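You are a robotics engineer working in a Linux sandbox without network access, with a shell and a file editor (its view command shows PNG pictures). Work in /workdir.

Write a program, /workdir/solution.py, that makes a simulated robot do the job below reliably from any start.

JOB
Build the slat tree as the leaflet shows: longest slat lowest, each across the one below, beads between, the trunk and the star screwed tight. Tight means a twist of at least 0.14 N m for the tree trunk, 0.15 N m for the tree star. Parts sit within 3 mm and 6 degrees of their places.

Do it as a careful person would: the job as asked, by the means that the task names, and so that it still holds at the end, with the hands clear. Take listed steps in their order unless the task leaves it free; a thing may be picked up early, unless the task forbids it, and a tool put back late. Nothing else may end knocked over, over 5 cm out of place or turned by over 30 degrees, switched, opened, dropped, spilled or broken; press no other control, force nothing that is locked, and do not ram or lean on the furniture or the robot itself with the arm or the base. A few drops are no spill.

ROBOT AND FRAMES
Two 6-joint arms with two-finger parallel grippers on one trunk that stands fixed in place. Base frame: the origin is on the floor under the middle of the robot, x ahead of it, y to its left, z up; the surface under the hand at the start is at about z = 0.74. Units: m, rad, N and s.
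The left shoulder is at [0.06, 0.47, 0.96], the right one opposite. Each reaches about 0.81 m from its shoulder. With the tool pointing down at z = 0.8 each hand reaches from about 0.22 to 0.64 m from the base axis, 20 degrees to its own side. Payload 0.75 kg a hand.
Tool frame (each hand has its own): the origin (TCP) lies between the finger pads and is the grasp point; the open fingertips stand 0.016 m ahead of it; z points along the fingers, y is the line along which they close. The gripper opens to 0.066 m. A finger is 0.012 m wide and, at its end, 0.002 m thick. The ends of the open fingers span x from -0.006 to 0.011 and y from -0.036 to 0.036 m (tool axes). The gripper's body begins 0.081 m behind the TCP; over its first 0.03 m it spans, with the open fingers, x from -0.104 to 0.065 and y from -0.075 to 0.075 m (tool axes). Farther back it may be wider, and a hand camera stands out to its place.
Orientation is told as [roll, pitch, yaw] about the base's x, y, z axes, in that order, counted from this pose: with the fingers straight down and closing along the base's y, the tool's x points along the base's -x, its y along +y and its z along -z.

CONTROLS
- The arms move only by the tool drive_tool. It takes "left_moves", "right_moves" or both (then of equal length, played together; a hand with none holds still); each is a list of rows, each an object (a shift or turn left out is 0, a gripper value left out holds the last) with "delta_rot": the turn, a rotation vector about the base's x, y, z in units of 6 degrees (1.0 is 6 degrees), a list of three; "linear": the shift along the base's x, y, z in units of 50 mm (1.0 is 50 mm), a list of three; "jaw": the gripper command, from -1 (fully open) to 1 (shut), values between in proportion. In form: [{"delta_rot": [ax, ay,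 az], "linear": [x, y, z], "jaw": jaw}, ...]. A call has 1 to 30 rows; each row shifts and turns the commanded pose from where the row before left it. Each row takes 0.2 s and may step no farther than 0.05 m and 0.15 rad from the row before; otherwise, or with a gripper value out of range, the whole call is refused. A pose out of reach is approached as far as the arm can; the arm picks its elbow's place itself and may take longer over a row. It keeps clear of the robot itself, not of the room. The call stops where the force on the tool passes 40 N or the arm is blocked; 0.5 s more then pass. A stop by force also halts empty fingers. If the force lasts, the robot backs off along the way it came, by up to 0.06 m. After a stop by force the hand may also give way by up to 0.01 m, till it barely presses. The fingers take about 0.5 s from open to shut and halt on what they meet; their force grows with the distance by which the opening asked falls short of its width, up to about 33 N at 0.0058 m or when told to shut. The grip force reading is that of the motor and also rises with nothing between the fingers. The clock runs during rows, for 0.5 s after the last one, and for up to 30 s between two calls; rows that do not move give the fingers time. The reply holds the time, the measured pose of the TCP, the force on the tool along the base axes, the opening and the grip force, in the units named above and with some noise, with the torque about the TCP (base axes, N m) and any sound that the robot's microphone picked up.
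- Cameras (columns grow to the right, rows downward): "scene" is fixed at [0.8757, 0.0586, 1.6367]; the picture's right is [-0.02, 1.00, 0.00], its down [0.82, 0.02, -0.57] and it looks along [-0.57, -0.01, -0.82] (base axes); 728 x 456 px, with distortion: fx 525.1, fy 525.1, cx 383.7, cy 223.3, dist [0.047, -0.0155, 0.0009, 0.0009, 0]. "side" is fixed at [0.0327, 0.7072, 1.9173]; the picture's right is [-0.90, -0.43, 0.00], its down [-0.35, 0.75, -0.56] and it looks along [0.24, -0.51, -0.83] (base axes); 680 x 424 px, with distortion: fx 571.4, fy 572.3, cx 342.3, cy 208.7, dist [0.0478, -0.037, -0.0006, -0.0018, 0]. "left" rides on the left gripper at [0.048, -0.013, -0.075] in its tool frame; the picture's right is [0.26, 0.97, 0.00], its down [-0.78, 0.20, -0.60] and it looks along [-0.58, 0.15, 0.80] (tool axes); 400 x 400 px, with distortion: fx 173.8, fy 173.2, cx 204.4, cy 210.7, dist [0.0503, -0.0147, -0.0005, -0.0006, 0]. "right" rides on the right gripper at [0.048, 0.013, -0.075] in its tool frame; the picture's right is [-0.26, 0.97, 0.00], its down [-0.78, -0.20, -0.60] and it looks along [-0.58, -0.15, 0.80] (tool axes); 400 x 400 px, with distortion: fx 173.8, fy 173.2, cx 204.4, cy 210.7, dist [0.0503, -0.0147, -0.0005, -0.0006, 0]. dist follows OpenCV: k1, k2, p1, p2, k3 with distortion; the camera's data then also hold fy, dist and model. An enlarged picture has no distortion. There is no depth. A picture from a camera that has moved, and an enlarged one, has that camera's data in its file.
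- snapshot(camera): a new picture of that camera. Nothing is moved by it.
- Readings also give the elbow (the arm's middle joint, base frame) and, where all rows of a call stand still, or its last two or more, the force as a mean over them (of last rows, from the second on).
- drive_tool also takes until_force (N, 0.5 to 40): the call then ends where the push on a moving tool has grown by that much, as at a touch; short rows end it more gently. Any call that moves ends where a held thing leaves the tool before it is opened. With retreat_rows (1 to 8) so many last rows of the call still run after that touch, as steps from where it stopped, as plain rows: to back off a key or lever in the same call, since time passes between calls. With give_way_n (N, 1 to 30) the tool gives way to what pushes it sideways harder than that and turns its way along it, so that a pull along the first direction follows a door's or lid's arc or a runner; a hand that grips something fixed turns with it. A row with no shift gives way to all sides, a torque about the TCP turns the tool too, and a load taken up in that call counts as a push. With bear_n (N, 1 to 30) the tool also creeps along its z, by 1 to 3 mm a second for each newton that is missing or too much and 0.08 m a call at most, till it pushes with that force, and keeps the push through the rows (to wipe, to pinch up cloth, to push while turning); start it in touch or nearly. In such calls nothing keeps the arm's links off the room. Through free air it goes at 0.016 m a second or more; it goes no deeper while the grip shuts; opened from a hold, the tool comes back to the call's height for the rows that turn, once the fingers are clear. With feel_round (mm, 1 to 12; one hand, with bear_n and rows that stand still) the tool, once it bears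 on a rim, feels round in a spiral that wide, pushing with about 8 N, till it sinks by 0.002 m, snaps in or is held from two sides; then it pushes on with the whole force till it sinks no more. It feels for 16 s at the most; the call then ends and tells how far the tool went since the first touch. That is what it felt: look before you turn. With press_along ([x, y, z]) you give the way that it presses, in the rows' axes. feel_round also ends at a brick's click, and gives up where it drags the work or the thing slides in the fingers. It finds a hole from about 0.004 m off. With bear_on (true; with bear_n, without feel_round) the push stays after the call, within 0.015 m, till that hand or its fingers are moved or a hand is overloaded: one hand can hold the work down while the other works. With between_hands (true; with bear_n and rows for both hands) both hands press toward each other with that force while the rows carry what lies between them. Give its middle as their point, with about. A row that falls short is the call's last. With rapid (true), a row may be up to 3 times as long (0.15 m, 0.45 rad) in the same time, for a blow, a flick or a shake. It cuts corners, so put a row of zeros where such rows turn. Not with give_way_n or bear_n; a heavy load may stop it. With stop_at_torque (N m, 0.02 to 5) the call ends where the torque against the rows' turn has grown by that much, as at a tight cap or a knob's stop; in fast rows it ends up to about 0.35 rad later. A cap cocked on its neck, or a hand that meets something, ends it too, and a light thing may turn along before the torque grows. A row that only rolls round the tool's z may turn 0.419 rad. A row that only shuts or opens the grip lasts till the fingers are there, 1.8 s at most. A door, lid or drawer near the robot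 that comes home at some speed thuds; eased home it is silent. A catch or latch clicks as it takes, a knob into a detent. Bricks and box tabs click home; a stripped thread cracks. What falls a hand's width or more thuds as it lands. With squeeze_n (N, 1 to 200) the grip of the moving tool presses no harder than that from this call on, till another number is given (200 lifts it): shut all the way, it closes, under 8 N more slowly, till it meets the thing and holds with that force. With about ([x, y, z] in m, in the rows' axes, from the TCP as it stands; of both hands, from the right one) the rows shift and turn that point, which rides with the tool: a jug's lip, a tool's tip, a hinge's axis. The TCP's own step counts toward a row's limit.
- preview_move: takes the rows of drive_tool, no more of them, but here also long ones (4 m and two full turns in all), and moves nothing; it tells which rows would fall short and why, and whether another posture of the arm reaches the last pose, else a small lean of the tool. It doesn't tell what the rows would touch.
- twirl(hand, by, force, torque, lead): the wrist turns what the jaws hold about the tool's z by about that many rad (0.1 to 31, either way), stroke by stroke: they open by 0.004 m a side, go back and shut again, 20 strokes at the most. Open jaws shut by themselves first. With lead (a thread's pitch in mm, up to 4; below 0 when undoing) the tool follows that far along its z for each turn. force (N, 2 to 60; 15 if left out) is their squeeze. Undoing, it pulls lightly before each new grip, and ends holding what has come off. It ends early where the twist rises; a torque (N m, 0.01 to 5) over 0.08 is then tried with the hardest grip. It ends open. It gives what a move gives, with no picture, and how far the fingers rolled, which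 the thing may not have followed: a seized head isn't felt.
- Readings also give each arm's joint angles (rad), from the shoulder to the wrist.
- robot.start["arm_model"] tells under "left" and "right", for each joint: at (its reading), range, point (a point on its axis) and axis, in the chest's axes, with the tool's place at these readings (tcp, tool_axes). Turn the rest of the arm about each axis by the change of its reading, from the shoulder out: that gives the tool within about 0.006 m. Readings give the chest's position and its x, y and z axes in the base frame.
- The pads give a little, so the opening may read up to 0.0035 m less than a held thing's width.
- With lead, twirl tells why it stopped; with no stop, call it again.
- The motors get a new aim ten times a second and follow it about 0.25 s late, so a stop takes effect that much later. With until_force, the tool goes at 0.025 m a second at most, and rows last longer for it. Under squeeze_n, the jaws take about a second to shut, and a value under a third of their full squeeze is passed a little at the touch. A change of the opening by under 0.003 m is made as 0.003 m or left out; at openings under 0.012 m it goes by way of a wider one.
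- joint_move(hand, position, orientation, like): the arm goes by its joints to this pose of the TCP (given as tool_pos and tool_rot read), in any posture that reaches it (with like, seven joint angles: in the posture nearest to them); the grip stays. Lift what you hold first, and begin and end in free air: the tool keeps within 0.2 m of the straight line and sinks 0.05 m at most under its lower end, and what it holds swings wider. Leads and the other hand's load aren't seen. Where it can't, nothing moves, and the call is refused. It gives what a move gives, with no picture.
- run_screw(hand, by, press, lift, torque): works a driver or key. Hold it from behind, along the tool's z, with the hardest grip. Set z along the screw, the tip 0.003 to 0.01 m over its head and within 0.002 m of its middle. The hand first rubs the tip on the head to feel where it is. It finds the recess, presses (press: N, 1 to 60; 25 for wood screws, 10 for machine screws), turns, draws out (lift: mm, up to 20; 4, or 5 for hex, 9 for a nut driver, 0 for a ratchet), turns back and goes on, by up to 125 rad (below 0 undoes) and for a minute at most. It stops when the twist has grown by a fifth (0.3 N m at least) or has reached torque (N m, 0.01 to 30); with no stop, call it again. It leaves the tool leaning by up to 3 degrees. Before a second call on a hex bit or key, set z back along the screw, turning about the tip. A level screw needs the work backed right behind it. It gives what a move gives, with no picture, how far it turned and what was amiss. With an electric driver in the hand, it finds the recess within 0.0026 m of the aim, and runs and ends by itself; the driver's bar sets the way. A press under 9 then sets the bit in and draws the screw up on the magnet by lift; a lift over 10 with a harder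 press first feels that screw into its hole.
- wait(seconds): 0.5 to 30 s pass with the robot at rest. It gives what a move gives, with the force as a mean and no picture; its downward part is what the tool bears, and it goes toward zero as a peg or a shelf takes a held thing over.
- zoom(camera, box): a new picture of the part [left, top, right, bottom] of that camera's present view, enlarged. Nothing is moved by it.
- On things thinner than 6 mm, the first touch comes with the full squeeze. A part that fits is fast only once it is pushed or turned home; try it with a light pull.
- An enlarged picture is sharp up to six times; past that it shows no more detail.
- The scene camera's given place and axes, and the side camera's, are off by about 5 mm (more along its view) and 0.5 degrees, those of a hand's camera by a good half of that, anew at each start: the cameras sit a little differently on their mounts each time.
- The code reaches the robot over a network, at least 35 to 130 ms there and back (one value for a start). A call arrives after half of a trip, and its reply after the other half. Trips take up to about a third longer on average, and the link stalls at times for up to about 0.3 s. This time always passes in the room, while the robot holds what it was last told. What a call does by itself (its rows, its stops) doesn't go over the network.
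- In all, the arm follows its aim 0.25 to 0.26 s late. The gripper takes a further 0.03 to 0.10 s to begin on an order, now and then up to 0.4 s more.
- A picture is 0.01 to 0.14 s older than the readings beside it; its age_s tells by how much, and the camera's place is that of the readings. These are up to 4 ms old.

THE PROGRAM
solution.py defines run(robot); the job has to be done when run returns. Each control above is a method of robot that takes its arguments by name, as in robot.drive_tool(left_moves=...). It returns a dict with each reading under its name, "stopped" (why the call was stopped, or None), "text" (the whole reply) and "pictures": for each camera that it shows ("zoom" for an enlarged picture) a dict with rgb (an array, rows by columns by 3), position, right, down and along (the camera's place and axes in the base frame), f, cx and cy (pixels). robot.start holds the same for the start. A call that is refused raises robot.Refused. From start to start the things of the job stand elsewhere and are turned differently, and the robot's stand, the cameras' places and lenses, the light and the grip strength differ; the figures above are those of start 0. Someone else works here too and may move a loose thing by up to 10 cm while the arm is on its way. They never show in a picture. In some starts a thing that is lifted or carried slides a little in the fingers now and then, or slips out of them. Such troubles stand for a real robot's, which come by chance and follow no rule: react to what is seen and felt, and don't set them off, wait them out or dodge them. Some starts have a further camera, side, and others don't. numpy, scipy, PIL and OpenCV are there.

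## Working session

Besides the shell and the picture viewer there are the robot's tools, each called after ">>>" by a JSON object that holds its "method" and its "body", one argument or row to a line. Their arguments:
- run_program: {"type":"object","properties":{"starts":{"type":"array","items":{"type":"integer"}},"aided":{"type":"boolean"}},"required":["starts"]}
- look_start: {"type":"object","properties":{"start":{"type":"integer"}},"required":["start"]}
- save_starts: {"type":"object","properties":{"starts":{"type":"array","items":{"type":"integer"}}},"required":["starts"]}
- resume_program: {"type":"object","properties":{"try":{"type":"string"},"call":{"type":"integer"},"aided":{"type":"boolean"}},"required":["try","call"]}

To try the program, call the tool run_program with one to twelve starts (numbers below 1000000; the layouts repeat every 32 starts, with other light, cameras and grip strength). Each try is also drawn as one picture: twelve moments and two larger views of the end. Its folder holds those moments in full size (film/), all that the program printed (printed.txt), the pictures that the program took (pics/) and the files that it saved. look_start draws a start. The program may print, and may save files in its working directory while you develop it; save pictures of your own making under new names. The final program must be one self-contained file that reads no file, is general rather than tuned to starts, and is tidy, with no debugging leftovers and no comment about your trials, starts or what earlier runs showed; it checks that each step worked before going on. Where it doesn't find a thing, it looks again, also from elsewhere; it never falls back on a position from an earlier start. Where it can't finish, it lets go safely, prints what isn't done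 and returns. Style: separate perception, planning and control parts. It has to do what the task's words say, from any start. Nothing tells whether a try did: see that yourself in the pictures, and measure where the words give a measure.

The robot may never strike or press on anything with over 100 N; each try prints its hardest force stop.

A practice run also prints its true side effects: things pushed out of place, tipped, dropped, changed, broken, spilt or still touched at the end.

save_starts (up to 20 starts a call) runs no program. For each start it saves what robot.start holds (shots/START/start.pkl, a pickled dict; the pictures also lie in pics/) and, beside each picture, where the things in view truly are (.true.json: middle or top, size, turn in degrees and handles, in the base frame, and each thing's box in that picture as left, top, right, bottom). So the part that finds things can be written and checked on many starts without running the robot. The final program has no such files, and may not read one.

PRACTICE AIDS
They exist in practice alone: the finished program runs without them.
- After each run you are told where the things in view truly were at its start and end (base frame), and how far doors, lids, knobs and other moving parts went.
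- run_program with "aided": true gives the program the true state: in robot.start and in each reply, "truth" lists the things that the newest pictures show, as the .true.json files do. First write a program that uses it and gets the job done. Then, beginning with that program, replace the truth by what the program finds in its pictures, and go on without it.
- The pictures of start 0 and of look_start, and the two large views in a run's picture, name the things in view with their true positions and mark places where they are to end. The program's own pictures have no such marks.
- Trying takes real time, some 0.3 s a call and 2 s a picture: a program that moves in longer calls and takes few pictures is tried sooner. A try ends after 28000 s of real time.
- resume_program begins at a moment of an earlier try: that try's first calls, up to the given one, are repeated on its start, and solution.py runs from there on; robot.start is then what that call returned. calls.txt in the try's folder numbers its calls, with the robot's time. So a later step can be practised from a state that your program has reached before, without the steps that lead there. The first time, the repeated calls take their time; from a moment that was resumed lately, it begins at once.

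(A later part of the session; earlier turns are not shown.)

```bash
cd /workdir; ls; ls src dev; wc -l src/*; cat dev/build.py; cat dev/xp.py
```

```text
dev
pics
runs
shots
solution.py
src
start0
dev:
a.png
b.png
base0.py
build.py
cam0.py
col.py
col2.py
ed.py
err1.py
f.txt
f1.txt
f2.txt
fake.py
fall.sh
fing.py
fing2.py
fitshape.py
fr.py
fr2.py
kin0.py
lag.py
lag2.py
lag3.py
lag4.py
lag5.py
lag6.py
lay.py
lib.py
m0.png
m1.png
m2.png
m3.png
mont.py
ortho.py
q.py
reach.py
show.py
t1.py
t2.py
t3.py
t4.py
vis0.py
vw.py
x1.py
x2.py
x3.py
x4.py
x5.py
x6.py
x7.py
x8.py
xp.py

src:
10_geometry.py
20_shapes.py
30_estimate.py
32_filter.py
34_hand.py
36_scene.py
40_space.py
42_plan.py
50_control.py
54_skills.py
60_job.py
   146 src/10_geometry.py
   128 src/20_shapes.py
   280 src/30_estimate.py
   272 src/32_filter.py
    65 src/34_hand.py
   233 src/36_scene.py
   153 src/40_space.py
   267 src/42_plan.py
   142 src/50_control.py
   211 src/54_skills.py
   300 src/60_job.py
  2197 total
import sys,glob
parts=sorted(glob.glob('/workdir/src/[1-6]*.py'))
if len(sys.argv)>1: parts=[p for p in parts if '/6' not in p or sys.argv[1].startswith('y')]+(['/workdir/dev/xp.py'] if sys.argv[1].startswith('x') else [])+['/workdir/dev/%s.py'%sys.argv[1]]
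s=''.join(open(p).read() for p in parts)
compile(s,'solution.py','exec');open('/workdir/solution.py','w').write(s);print(len(s.splitlines()),'lines')

# ---- experiment helpers (dev only) ----
import pickle,time
np.set_printoptions(precision=2,suppress=True,linewidth=200)
LOG=[]
REPLAY=None
class Spy:
    def __init__(s,r):
        s.r=r;s.start=r.start;s.Refused=r.Refused;s.tag='';s.n=0;s.old=[]
        if REPLAY:
            import glob
            D=pickle.load(open(glob.glob('/workdir/runs/%03d_*/log.pkl'%REPLAY[0])[0],'rb'));s.start=D['start'];s.old=D['log'][:REPLAY[1]]
    def __getattr__(s,n):
        def f(**k):
            if s.n<len(s.old):
                e=s.old[s.n];assert (e['kind']=='pic')==(n in('snapshot','zoom')),(s.n,n)
                r=e['r'] if e['kind']=='move' else dict(pictures={'zoom' if n=='zoom' else k['camera']:e['pic']},truth=e['truth'])
                if s.n==len(s.old)-1: print('-- live from here')
            else: r=getattr(s.r,n)(**k)
            s.n+=1
            if n in('snapshot','zoom'): LOG.append(dict(kind='pic',tag=s.tag,cam=k['camera'],pic=list(r['pictures'].values())[0],truth=r.get('truth'),n=s.n))
            else: LOG.append(dict(kind='move',tag=s.tag,call=n,args=k,r={a:b for a,b in r.items() if a!='pictures'},n=s.n))
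            return r
        return f
def from_truth(W,truth,flat=0.4,yaw=0.4):
    for t in truth:
        n=t['name'];z=TABLE_Z;L=0
        if n=='tree slat': L=t['size'][0];k,sh='slat',slat_shape(L)
        elif n=='barrel bead': k,sh='bead',bead_shape()
        elif n=='cast stone base': k,sh='base',base_shape()
        elif n=='tree trunk': k,sh,z='trunk',trunk_shape(),TABLE_Z+TRUNK_SEAT
        elif n=='tree star': k,sh,z='star',star_shape(),TABLE_Z+STAR_SEAT
        elif n=='trunk holder': k,sh='holder',holder_shape()
        else: continue
        W.enter(Thing(k,sh,W.allot(spread(flat,yaw,0.05,0.03)),frame(t['centre'][:2]+[z],turn_z(t['yaw']*DEG)),None,L))
class X:
    def __init__(s,robot):
        s.robot=robot=Spy(robot);st=robot.start;s.W=W=Filter()
        s.L,s.R=W.hands=[Hand(robot,W,n) for n in('left','right')]
        s.C={h.name:h.camera for h in W.hands}
        for n in('scene','side'): s.C[n]=W.enter(Camera(n,W.allot(spread(5,.5,8,.5)),given_pose(st['pictures'][n]),None,st['pictures'][n]))
        from_truth(W,st['truth'])
        for n in('scene','side','left','right'): s.take(n,st['pictures'][n],'start')
    def get(s,k): return [t for t in s.W.things if t.kind==k]
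    def take(s,cam,pic,tag,things=None,say=False):
        for h in s.W.hands:
            if h.name==cam: h.take_reading(given_pose(pic)@inverse(h.camera.given))
        v=View(s.C[cam],pic);before=s.C[cam].pose();S=s.W.update(v,s.W.things if things is None else things)
        d=inverse(before)@s.C[cam].pose()
        if say: print(cam[:2],tag,'jump %.1fmm %.2fdeg'%(norm(d[:3,3])/MM,norm(turn_vector(d[:3,:3]))/DEG),' '.join('%s%d'%(t.kind[:2],min(9,q.share*10)) for t,q in S.items() if q.points>=8))
        if LOG and LOG[-1]['kind']=='pic': LOG[-1].update(campose=s.C[cam].pose(),white=s.C[cam].white,things=[(t.kind,t.length,t.pose()) for t in s.W.things],tools=[(h.pose(),h.gap) for h in s.W.hands])
        return S
    def look(s,cam,tag,at=None,r=0.03,things=None,say=False):
        s.robot.tag=tag
        if at is None: pic=s.robot.snapshot(camera=cam)['pictures'][cam]
        else:
            c=s.C[cam];p=carry(inverse(c.pose()),at);px=c.lens.pixels(p);w=r/p[2]*c.lens.focal[0]*np.sqrt(1+(p[0]**2+p[1]**2)/p[2]**2)
            box=np.clip(np.r_[px-w,px+w],0,np.r_[c.lens.size,c.lens.size])
            if min(box[2:]-box[:2])<8: return {}
            pic=s.robot.zoom(camera=cam,box=box.tolist())['pictures']['zoom']
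        return s.take(cam,pic,tag,things,say)
    def err(s,h,pose,tag=''):
        p=h.pose();print(tag,'err',(p[:3,3]-pose[:3,3])/MM,turn_vector(p[:3,:3]@pose[:3,:3].T)/DEG)
    def save(s): pickle.dump(dict(start=s.robot.start,log=LOG),open('log.pkl','wb'))
def azim(h,p): return float(np.arctan2(p[1]-h.chain.shoulder[1],p[0]-h.chain.shoulder[0]))
def run(robot):
    x=X(robot)
    try: main(x)
    finally: x.save()
def tru(x,names,cam='side'):
    r=x.robot.snapshot(camera=cam)
    print('TRUTH',[(t['name'][-5:],t['centre'],t['yaw'],t['tilt']) for t in r['truth'] if any(n in t['name'] for n in names)])
def extra(r,h): return {k:v for k,v in r.items() if k not in('text','truth','pictures') and not k.startswith(('left','right','chest'))},r[h+'_ft_torque'],r[h+'_contact_force'],r[h+'_tool_pos']
def at(h,p,yaw,lean=0): h.swing(h.joints_for(frame(p,tool_axes(yaw,lean*DEG))),rest=2)
def descend(x,h,goal,key,heights,tag='',**k):
    for z in heights:
        g=shifted(goal(),[0,0,z*MM]);r=h.nudge(carry(g,key)-carry(h.pose(),key),**k)
        p=h.pose();print(tag,z,'err',(carry(p,key)-carry(g,key))/MM,turn_vector(p[:3,:3]@g[:3,:3].T)/DEG,'F',r.get(h.name+'_mean force'),r['stopped'] or '')
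def upright(thing,place):
    return frame(place,turn(np.cross(thing.pose()[:3,2],UP))@thing.pose()[:3,:3])
def survey(x):
    for p,yaw in [((0.33,0.15,0.98),-60),((0.3,0.15,0.88),-120),((0.36,0.3,0.93),0),((0.3,0.33,1.0),-30)]:
        at(x.L,p,yaw*DEG,0);x.look('left','grid')
    for p,yaw in [((0.33,-0.15,0.98),60),((0.36,-0.3,0.93),0),((0.3,-0.1,0.88),120),((0.33,-0.25,1.0),-60)]:
        at(x.R,p,yaw*DEG,0);x.look('right','grid')
def hold_base(x):
    L=x.L;base=x.get('base')[0];b=base.place();a=azim(L,b);A=tool_axes(a,56*DEG)
    goal=lambda: frame(base.place()+[0,0,BASE_HEIGHT]-0.026*np.array([np.cos(a),np.sin(a),0])-A@[0.008,0,FINGERTIP],A)
    L.grip(0.044)
    L.swing(L.joints_for(shifted(goal(),[0,0,0.04])),rest=2);x.look('left','near');x.look('left','stud',base.place()+[0,0,.03],.015)
    L.slide(shifted(goal(),[0,0,0.015]));descend(x,L,goal,np.zeros(3),[7,2],'hold')
    r=L.drive([STILL]*8,bear_n=15,press_along=[0,0,-1],bear_on=True);print('bear',extra(r,'left'));x.err(L,goal(),'held')
    x.W.loosen(base,spread(1));x.W.loosen(L.tool,spread(1,.3,1,.3));x.look('left','near',say=True);x.look('left','stud',base.place()+[0,0,.03],.015,say=True)

def hold2(x,off,back=0.038):
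    L=x.L;base=x.get('base')[0];b=base.place();a=azim(L,b)+off*DEG;A=tool_axes(a,56*DEG);fw=np.array([np.cos(a),np.sin(a),0])
    goal=lambda: frame(base.place()+[0,0,BASE_HEIGHT]-back*fw-A@[0.008,0,FINGERTIP],A)
    L.grip(0.024)
    L.swing(L.joints_for(shifted(goal(),[0,0,0.04]-0.03*fw)),rest=2);x.look('left','near');x.look('left','stud',base.place()+[0,0,.03],.03)
    L.slide(shifted(goal(),[0,0,0.015]));descend(x,L,goal,np.zeros(3),[7,2],'hold')
    for k in range(6):
        r=L.nudge(np.array([0,0,-4*MM])-1.2*MM*fw);e=(L.pose()[:3,3]-goal()[:3,3])/MM;print('press fw %.1f z %.1f'%(e@fw,e[2]),r['left_mean force'])
    x.W.loosen(base,spread(1));x.W.loosen(L.tool,spread(1,.3,1,.3));x.look('left','near');x.look('left','stud',base.place()+[0,0,.03],.03)
def tip(x): return carry(x.get('trunk')[0].pose(),[0,0,TRUNK_HEIGHT])
def watch(x,h):
    t=tip(x);a=azim(h,t)+(25 if h is x.R else -25)*DEG;h.grip(.066)
    h.swing(h.joints_for(frame(t-0.17*np.array([np.cos(a),np.sin(a),0])+[0,0,-0.0],tool_axes(a,15*DEG))),rest=2);x.look(h.name,'watch')
def fetch(x,h,t,yaw,lean):
    if t.kind=='slat': yaw=yaw+wrap(heading(t.pose())-yaw,np.pi)
    A=tool_axes(yaw,lean);goal=lambda:frame(t.place()+[0,0,0.002]-A@[0.007,0,FINGERTIP]*[0,0,1]-(0.010*A[:,2])*[1,1,0],A)
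    h.grip(0.042);h.swing(h.joints_for(shifted(goal(),[0,0,max(.05,h.pose()[2,3]-.78)])));h.slide(shifted(goal(),[0,0,.045]),rest=2);x.W.loosen(t,spread(2,2));x.look(h.name,'pre',say=True)
    h.slide(shifted(goal(),[0,0,.02]),step=5*MM,rest=2);x.look(h.name,'pre')
    descend(x,h,goal,np.zeros(3),[10,4,0],'pick');r=h.grip(0);print('gap',h.gap)
    x.W.attach(t,h.tool,spread(1.5,3,1,2));h.slide(shifted(h.pose(),[0,0,.06]),rest=2)
    x.look(h.name,'held',say=True);x.look(h.name,'heldz',t.place(),.02,say=True);print('in hand',t.local[:3,3]/MM,t.local[:3,2]/DEG)
    h.slide(shifted(h.pose(),[0,0,1.0-h.pose()[2,3]]),step=.03)
def thread(x,h,o,t,yaw,depth,off=np.zeros(3)):
    B=lambda:turn(np.cross(t.pose()[:3,2],UP))@t.pose()[:3,:3]
    def goal():
        A=B()@t.local[:3,:3].T;d=wrap(yaw-np.arctan2(-A[1,0],-A[0,0]))
        return frame(tip(x)+off,turn_z(d)@B())@inverse(t.local)
    h.swing(h.joints_for(shifted(goal(),[0,0,.04])),rest=2);x.look(h.name,'over',say=True);x.look(o.name,'wz',tip(x)+[0,0,.02],.06,say=True)
    h.slide(shifted(goal(),[0,0,.02]),step=5*MM,rest=2)
    for z in (13,8):
        descend(x,h,goal,t.local[:3,3],[z],'thr');x.look(h.name,'over',say=True);x.look(o.name,'wz',tip(x),.04,say=True)
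        print(' doubt',np.sqrt(np.diag(x.W.doubt(t,x.get('trunk')[0],tip(x))))/MM,'off',(t.place()-tip(x))/MM)
    descend(x,h,goal,t.local[:3,3],[4],'thr')
    for k in range(6):
        r=h.nudge(np.array([0,0,-3*MM]));print('down',(t.place()-tip(x))/MM,r[h.name+'_mean force'])
    x.look(h.name,'on',say=True);x.look(o.name,'wz',tip(x),.04,say=True)
    if (t.place()-tip(x))[2]<-6*MM:
        descend(x,h,goal,t.local[:3,3],list(np.arange(-25,-depth/MM-1,-15)),'deep');tru(x,['base','tree trunk'])
    x.look(h.name,'deep');print('yaw before',heading(t.pose())/DEG)
    h.grip(0.04);x.W.attach(t,None,spread(1,3,1,1));x.look(h.name,'fell',things=[])
    r=x.robot.snapshot(camera='side');print([(q['name'][-4:],q['centre'],q['yaw'],q['tilt']) for q in r['truth'] if q['centre'][2]>.757 and q['name'][-4:] in('slat','bead','base','runk')])
    z=COLLAR_HEIGHT+sum((SLAT_HEIGHT if q.kind=='slat' else BEAD_HEIGHT) for q in x.W.things if q.parent is x.get('trunk')[0])
    tr=x.get('trunk')[0];x.W.reset(t,frame((0,0,z),turn_z(heading(t.pose())-heading(tr.pose()))),tr,spread(.4,4,1,.5));x.W.loosen(x.get('base')[0],spread(1))
    h.slide(shifted(h.pose(),[0,0,1.01-h.pose()[2,3]]),step=.01,rest=2);x.look(h.name,'after',say=True);print('on tree',t.local[:3,3]/MM,heading(t.pose())/DEG)
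```

```bash
cd /workdir; cat src/10_geometry.py src/20_shapes.py
```

```text
"""Builds the slat tree: trunk on the base, six crossed slats with beads between, star on top.

Parts of this file:
  geometry    rigid motions and the arms' kinematics
  shapes      models of the kit's parts and of the hands
  perception  one filter that fits those models to pictures; it also calibrates arms and cameras
  planning    clearances, grasps, places and paths
  control     moving and gripping with a soft, sticky arm
  job         the leaflet's steps, each with its check
"""
import cv2
import numpy as np
from scipy.sparse.csgraph import dijkstra
from scipy.spatial import ConvexHull
from scipy.spatial.distance import cdist
from scipy.spatial.transform import Rotation

# ======================================================================================
# Geometry
# ======================================================================================

MM = 0.001
DEG = np.pi / 180
UP = np.array([0.0, 0.0, 1.0])
POINTING_DOWN = np.diag([-1.0, 1.0, -1.0])


def norm(v):
    return float(np.linalg.norm(v))


def unit(v):
    return np.asarray(v, float) / max(norm(v), 1e-12)


def wrap(angle, period=2 * np.pi):
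    return (angle + period / 2) % period - period / 2


def turn(vector):
    return Rotation.from_rotvec(vector).as_matrix()


def turn_vector(matrix):
    return Rotation.from_matrix(matrix).as_rotvec()


def turn_x(a):
    return np.array([[1, 0, 0], [0, np.cos(a), -np.sin(a)], [0, np.sin(a), np.cos(a)]])


def turn_y(a):
    return np.array([[np.cos(a), 0, np.sin(a)], [0, 1, 0], [-np.sin(a), 0, np.cos(a)]])


def turn_z(a):
    return np.array([[np.cos(a), -np.sin(a), 0], [np.sin(a), np.cos(a), 0], [0, 0, 1]])


def frame(place=(0, 0, 0), axes=None):
    pose = np.eye(4)
    pose[:3, 3] = place
    if axes is not None:
        pose[:3, :3] = axes
    return pose


def inverse(pose):
    return frame(-pose[:3, :3].T @ pose[:3, 3], pose[:3, :3].T)


def carry(pose, points):
    return np.asarray(points, float) @ pose[:3, :3].T + pose[:3, 3]


def shifted(pose, shift):
    return frame(pose[:3, 3] + shift, pose[:3, :3])


def heading(pose):
    """Direction of the pose's x axis seen from above."""
    return float(np.arctan2(pose[1, 0], pose[0, 0]))


def slant(pose):
    """Angle between the pose's z axis and the vertical."""
    return float(np.arccos(min(1.0, abs(pose[2, 2]))))


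def adjoint(pose):
    """Takes a twist (shift, turn) in the pose's own axes to one about the base's origin."""
    axes = pose[:3, :3]
    return np.block([[axes, np.cross(pose[:3, 3], axes.T).T], [np.zeros((3, 3)), axes]])


def tool_axes(yaw, lean):
    """Tool axes whose fingers point down and, by the lean, forward along the yaw."""
    return turn_z(yaw) @ turn_y(-lean) @ POINTING_DOWN


class Chain:
    """One arm as azimuth, shoulder, elbow, forearm roll, wrist pitch and wrist roll."""

    TO_TOOL = np.array([[0.0, 0, 1], [0, 1, 0], [-1, 0, 0]])

    def __init__(self, model, chest):
        points = carry(chest, model['point'])
        self.shoulder = points[1]
        self.upper = norm(points[3] - points[1])
        self.fore = norm(points[5] - points[3])
        self.hand = norm(carry(chest, model['tcp']) - points[5])

    def links(self, q):
        """Places of the elbow and the wrist, the six joint axes and the tool's pose."""
        a = turn_z(q[0]) @ turn_y(q[1])
        b = a @ turn_y(q[2])
        c = b @ turn_x(q[3]) @ turn_y(q[4])
        elbow = self.shoulder + self.upper * a[:, 0]
        wrist = elbow + self.fore * b[:, 0]
        axes = np.array([UP, a[:, 1], a[:, 1], b[:, 0], c[:, 1], c[:, 0]])
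        return elbow, wrist, axes, frame(wrist + self.hand * c[:, 0], c @ turn_x(q[5]) @ self.TO_TOOL)

    def pose(self, q):
        return self.links(q)[3]

    def twists(self, q):
        elbow, wrist, axes, _ = self.links(q)
        points = np.array([self.shoulder, self.shoulder, elbow, wrist, wrist, wrist])
        return np.vstack([np.cross(points, axes).T, axes.T])

    def wrist(self, pose):
        return pose[:3, 3] - self.hand * pose[:3, 2]

    def stretch(self, pose):
        return norm(self.wrist(pose) - self.shoulder)

    def joints(self, pose):
        d = self.wrist(pose) - self.shoulder
        span, a, b = norm(d), self.upper, self.fore
        azimuth = np.arctan2(d[1], d[0])
        rise = np.arctan2(d[2], np.hypot(d[0], d[1])) + np.arccos(min(1, (a * a + span ** 2 - b * b) / (2 * a * span)))
        bend = np.pi - np.arccos(max(-1, (a * a + b * b - span ** 2) / (2 * a * b)))
        m = (turn_z(azimuth) @ turn_y(bend - rise)).T @ pose[:3, :3] @ self.TO_TOOL.T
        return np.array([azimuth, -rise, bend, np.arctan2(m[1, 0], -m[2, 0]),
                         np.arccos(np.clip(m[0, 0], -1, 1)), np.arctan2(m[0, 1], m[0, 2])])


# ======================================================================================
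# Shapes. A part's origin is the middle of its underside, with z along its hole.
# ======================================================================================

TABLE_Z = 0.74
BASE_RADIUS, BASE_HEIGHT, STUD_TOP = 47 * MM, 24.3 * MM, 36.4 * MM
COLLAR_RADIUS, COLLAR_HEIGHT, ROD_RADIUS, TRUNK_HEIGHT = 13 * MM, 34 * MM, 3 * MM, 186 * MM
SLAT_LENGTHS = [190 * MM, 165 * MM, 140 * MM, 115 * MM, 90 * MM, 65 * MM]
SLAT_WIDTH, SLAT_HEIGHT, HOLE_RADIUS = 23.6 * MM, 10.5 * MM, 3.5 * MM
BEAD_RADIUS, BEAD_HEIGHT = 10.3 * MM, 14.4 * MM
STAR_HEIGHT, STAR_RADIUS, STAR_THICKNESS = 67 * MM, 28 * MM, 11.3 * MM
TRUNK_SEAT, STAR_SEAT = 5 * MM, 8 * MM      # floors of the holder's two pockets
POCKET_OFFSET = 40 * MM
FINGERTIP = 16 * MM                         # ahead of the TCP
FULL_GAP = 66 * MM


class Solid:
    """A convex piece of a thing. Its outline is looked for in pictures unless paint is None."""

    def __init__(self, points, paint, coarse=None):
        self.points, self.paint = np.asarray(points, float), paint
        self.coarse = self.points if coarse is None else coarse
        self.planes = np.unique(ConvexHull(self.coarse).equations.round(6), axis=0)
        self.middle = (self.coarse.min(0) + self.coarse.max(0)) / 2
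        self.radius = np.linalg.norm(self.coarse - self.middle, axis=1).max()


class Rim:
    """A circular edge within a thing's outline, seen only from the side that it faces."""

    def __init__(self, radius, z, paint, facing=1):
        self.points, self.paint, self.facing = rings([(radius, z)], 48), paint, facing
        self.middle, self.radius = np.array([0, 0, z]), radius


def rings(profile, count):
    a = np.arange(count) * 2 * np.pi / count
    return np.concatenate([np.c_[r * np.cos(a), r * np.sin(a), np.full(count, z)] for r, z in profile])


def lathe(profile_mm, paint):
    profile = np.array(profile_mm) * MM
    return Solid(rings(profile, 48), paint, rings(profile, 12))


def box(low_mm, high_mm, paint=None):
    ends = np.array([low_mm, high_mm]) * MM
    return Solid([[x, y, z] for x in ends[:, 0] for y in ends[:, 1] for z in ends[:, 2]], paint)


def hole_rims(height):
    return [Rim(HOLE_RADIUS, height - 0.7 * MM, 'hole'), Rim(HOLE_RADIUS, 0.7 * MM, 'hole', -1)]


def slat_shape(length):
    layers = []
    for z, inset in ((0, 0.6 * MM), (0.6 * MM, 0), (SLAT_HEIGHT - 0.6 * MM, 0), (SLAT_HEIGHT, 0.6 * MM)):
        end, side = length / 2 - 0.3 * MM - 1.41 * inset, SLAT_WIDTH / 2 - inset
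        neck = end - 0.92 * side
        layers.append([(x, y, z) for x, y in ((end, 0), (neck, side), (-neck, side), (-end, 0), (-neck, -side), (neck, -side))])
    return [Solid(np.concatenate(layers), 'green')] + hole_rims(SLAT_HEIGHT)


def bead_shape():
    return [lathe([(8.6, 0), (10, 2.2), (10.3, 4.2), (10.3, 10.2), (10, 12.2), (8.6, 14.4)], 'red')] + hole_rims(BEAD_HEIGHT)


def base_shape():
    return [lathe([(47, 0), (45, 22), (43.1, 24.3)], 'stone'), Rim(43.1 * MM, BASE_HEIGHT, 'stone'),
            lathe([(3.85, 24.3), (3.85, 35.4), (2.85, 36.4)], 'yellow')]


def trunk_shape():
    return [lathe([(12, 0), (12.9, 1), (12.9, 33), (12, 34)], 'brown'),
            lathe([(2.8, 34), (2.8, 185), (1.9, 186)], 'yellow')]


def star_shape():
    middle = np.array([0, STAR_HEIGHT - STAR_RADIUS])
    pieces = [lathe([(11, 0), (11, 11), (8.5, 18), (5, 25)], 'yellow')]
    for k in range(5):
        corners = [middle + r * np.array([np.sin(a), np.cos(a)]) for r, a in
                   ((0, 0), (0.48 * STAR_RADIUS, (72 * k - 36) * DEG), (STAR_RADIUS, 72 * k * DEG),
                    (0.48 * STAR_RADIUS, (72 * k + 36) * DEG))]
        pieces.append(Solid([[x, s * STAR_THICKNESS / 2, z] for x, z in corners for s in (-1, 1)], 'yellow'))
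    return pieces


def holder_shape():
    return [box((-74.9, -30, 0), (74.9, 30, 15.3), 'wood')]


def finger_shape(side):
    """A finger in tool axes, with its pad on the plane y = 0, from sections (half width, y, y, z)."""
    sections = [(7, 0, 2, 16), (12, 0, 9, -10), (19, 5, 17, -38), (29, 7, 27, -52), (27, 7, 27, -81)]
    corners = MM * np.array([[(s * x, side * y, z) for s in (-1, 1) for y in (inner, outer)] for x, inner, outer, z in sections])
    return [Solid(corners[:3].reshape(-1, 3), None), Solid(corners[2:].reshape(-1, 3), None)]


# Balls (x, y, z, radius) in tool axes: the finger rail, the wrist, the bracket and the camera.
PALM_BALLS = MM * np.array(
    [(x, y, -96, 17) for x in (-15, 15) for y in (-60, -36, -12, 12, 36, 60)]
    + [(0, 0, z, 32) for z in (-125, -150, -175, -200)]
    + [(-45, 0, -125, 20), (-80, -10, -110, 25), (-80, 10, -110, 25), (53, -13, -80, 13), (53, 13, -80, 13)], float)

# Balls that fill a finger, from its tip on, with its pad on the plane y = 0.
FINGER_BALLS = MM * np.array([(side * x, y, z, radius) for x, y, z, radius in (
    (4, 1, 13, 3), (5, 2, 5, 4), (7, 4, -7, 5), (9, 7, -21, 7), (11, 11, -37, 9), (17, 17, -55, 13), (17, 17, -72, 13))
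    for side in (-1, 1)], float)


def balls_of(kind, length):
    """Balls that roughly fill a part, the one at its middle first."""
    if kind == 'slat':
        ends = length / 2 / MM - 11
        return MM * np.array([(x, 0, 5, 12) for x in np.r_[0, np.linspace(-ends, ends, 8)]])
    if kind == 'holder':
        return MM * np.array([(x, 0, 0, 33) for x in (0, -55, -28, 28, 55)], float)
    if kind == 'base':
        return np.c_[np.vstack([(0, 0, 12 * MM), rings([(33 * MM, 12 * MM)], 10)]), np.full(11, 16 * MM)]
    return MM * np.array({'bead': [(0, 0, 7, 11)], 'star': [(0, 0, 39, 28), (0, 0, 7, 12)],
                          'trunk': [(0, 0, z, 15 if z < 34 else 7) for z in (90, 10, 24, 45, 60, 75, 105, 120, 150, 180)]}[kind], float)


def carry_balls(pose, balls):
    return np.c_[carry(pose, balls[:, :3]), balls[:, 3]]
```

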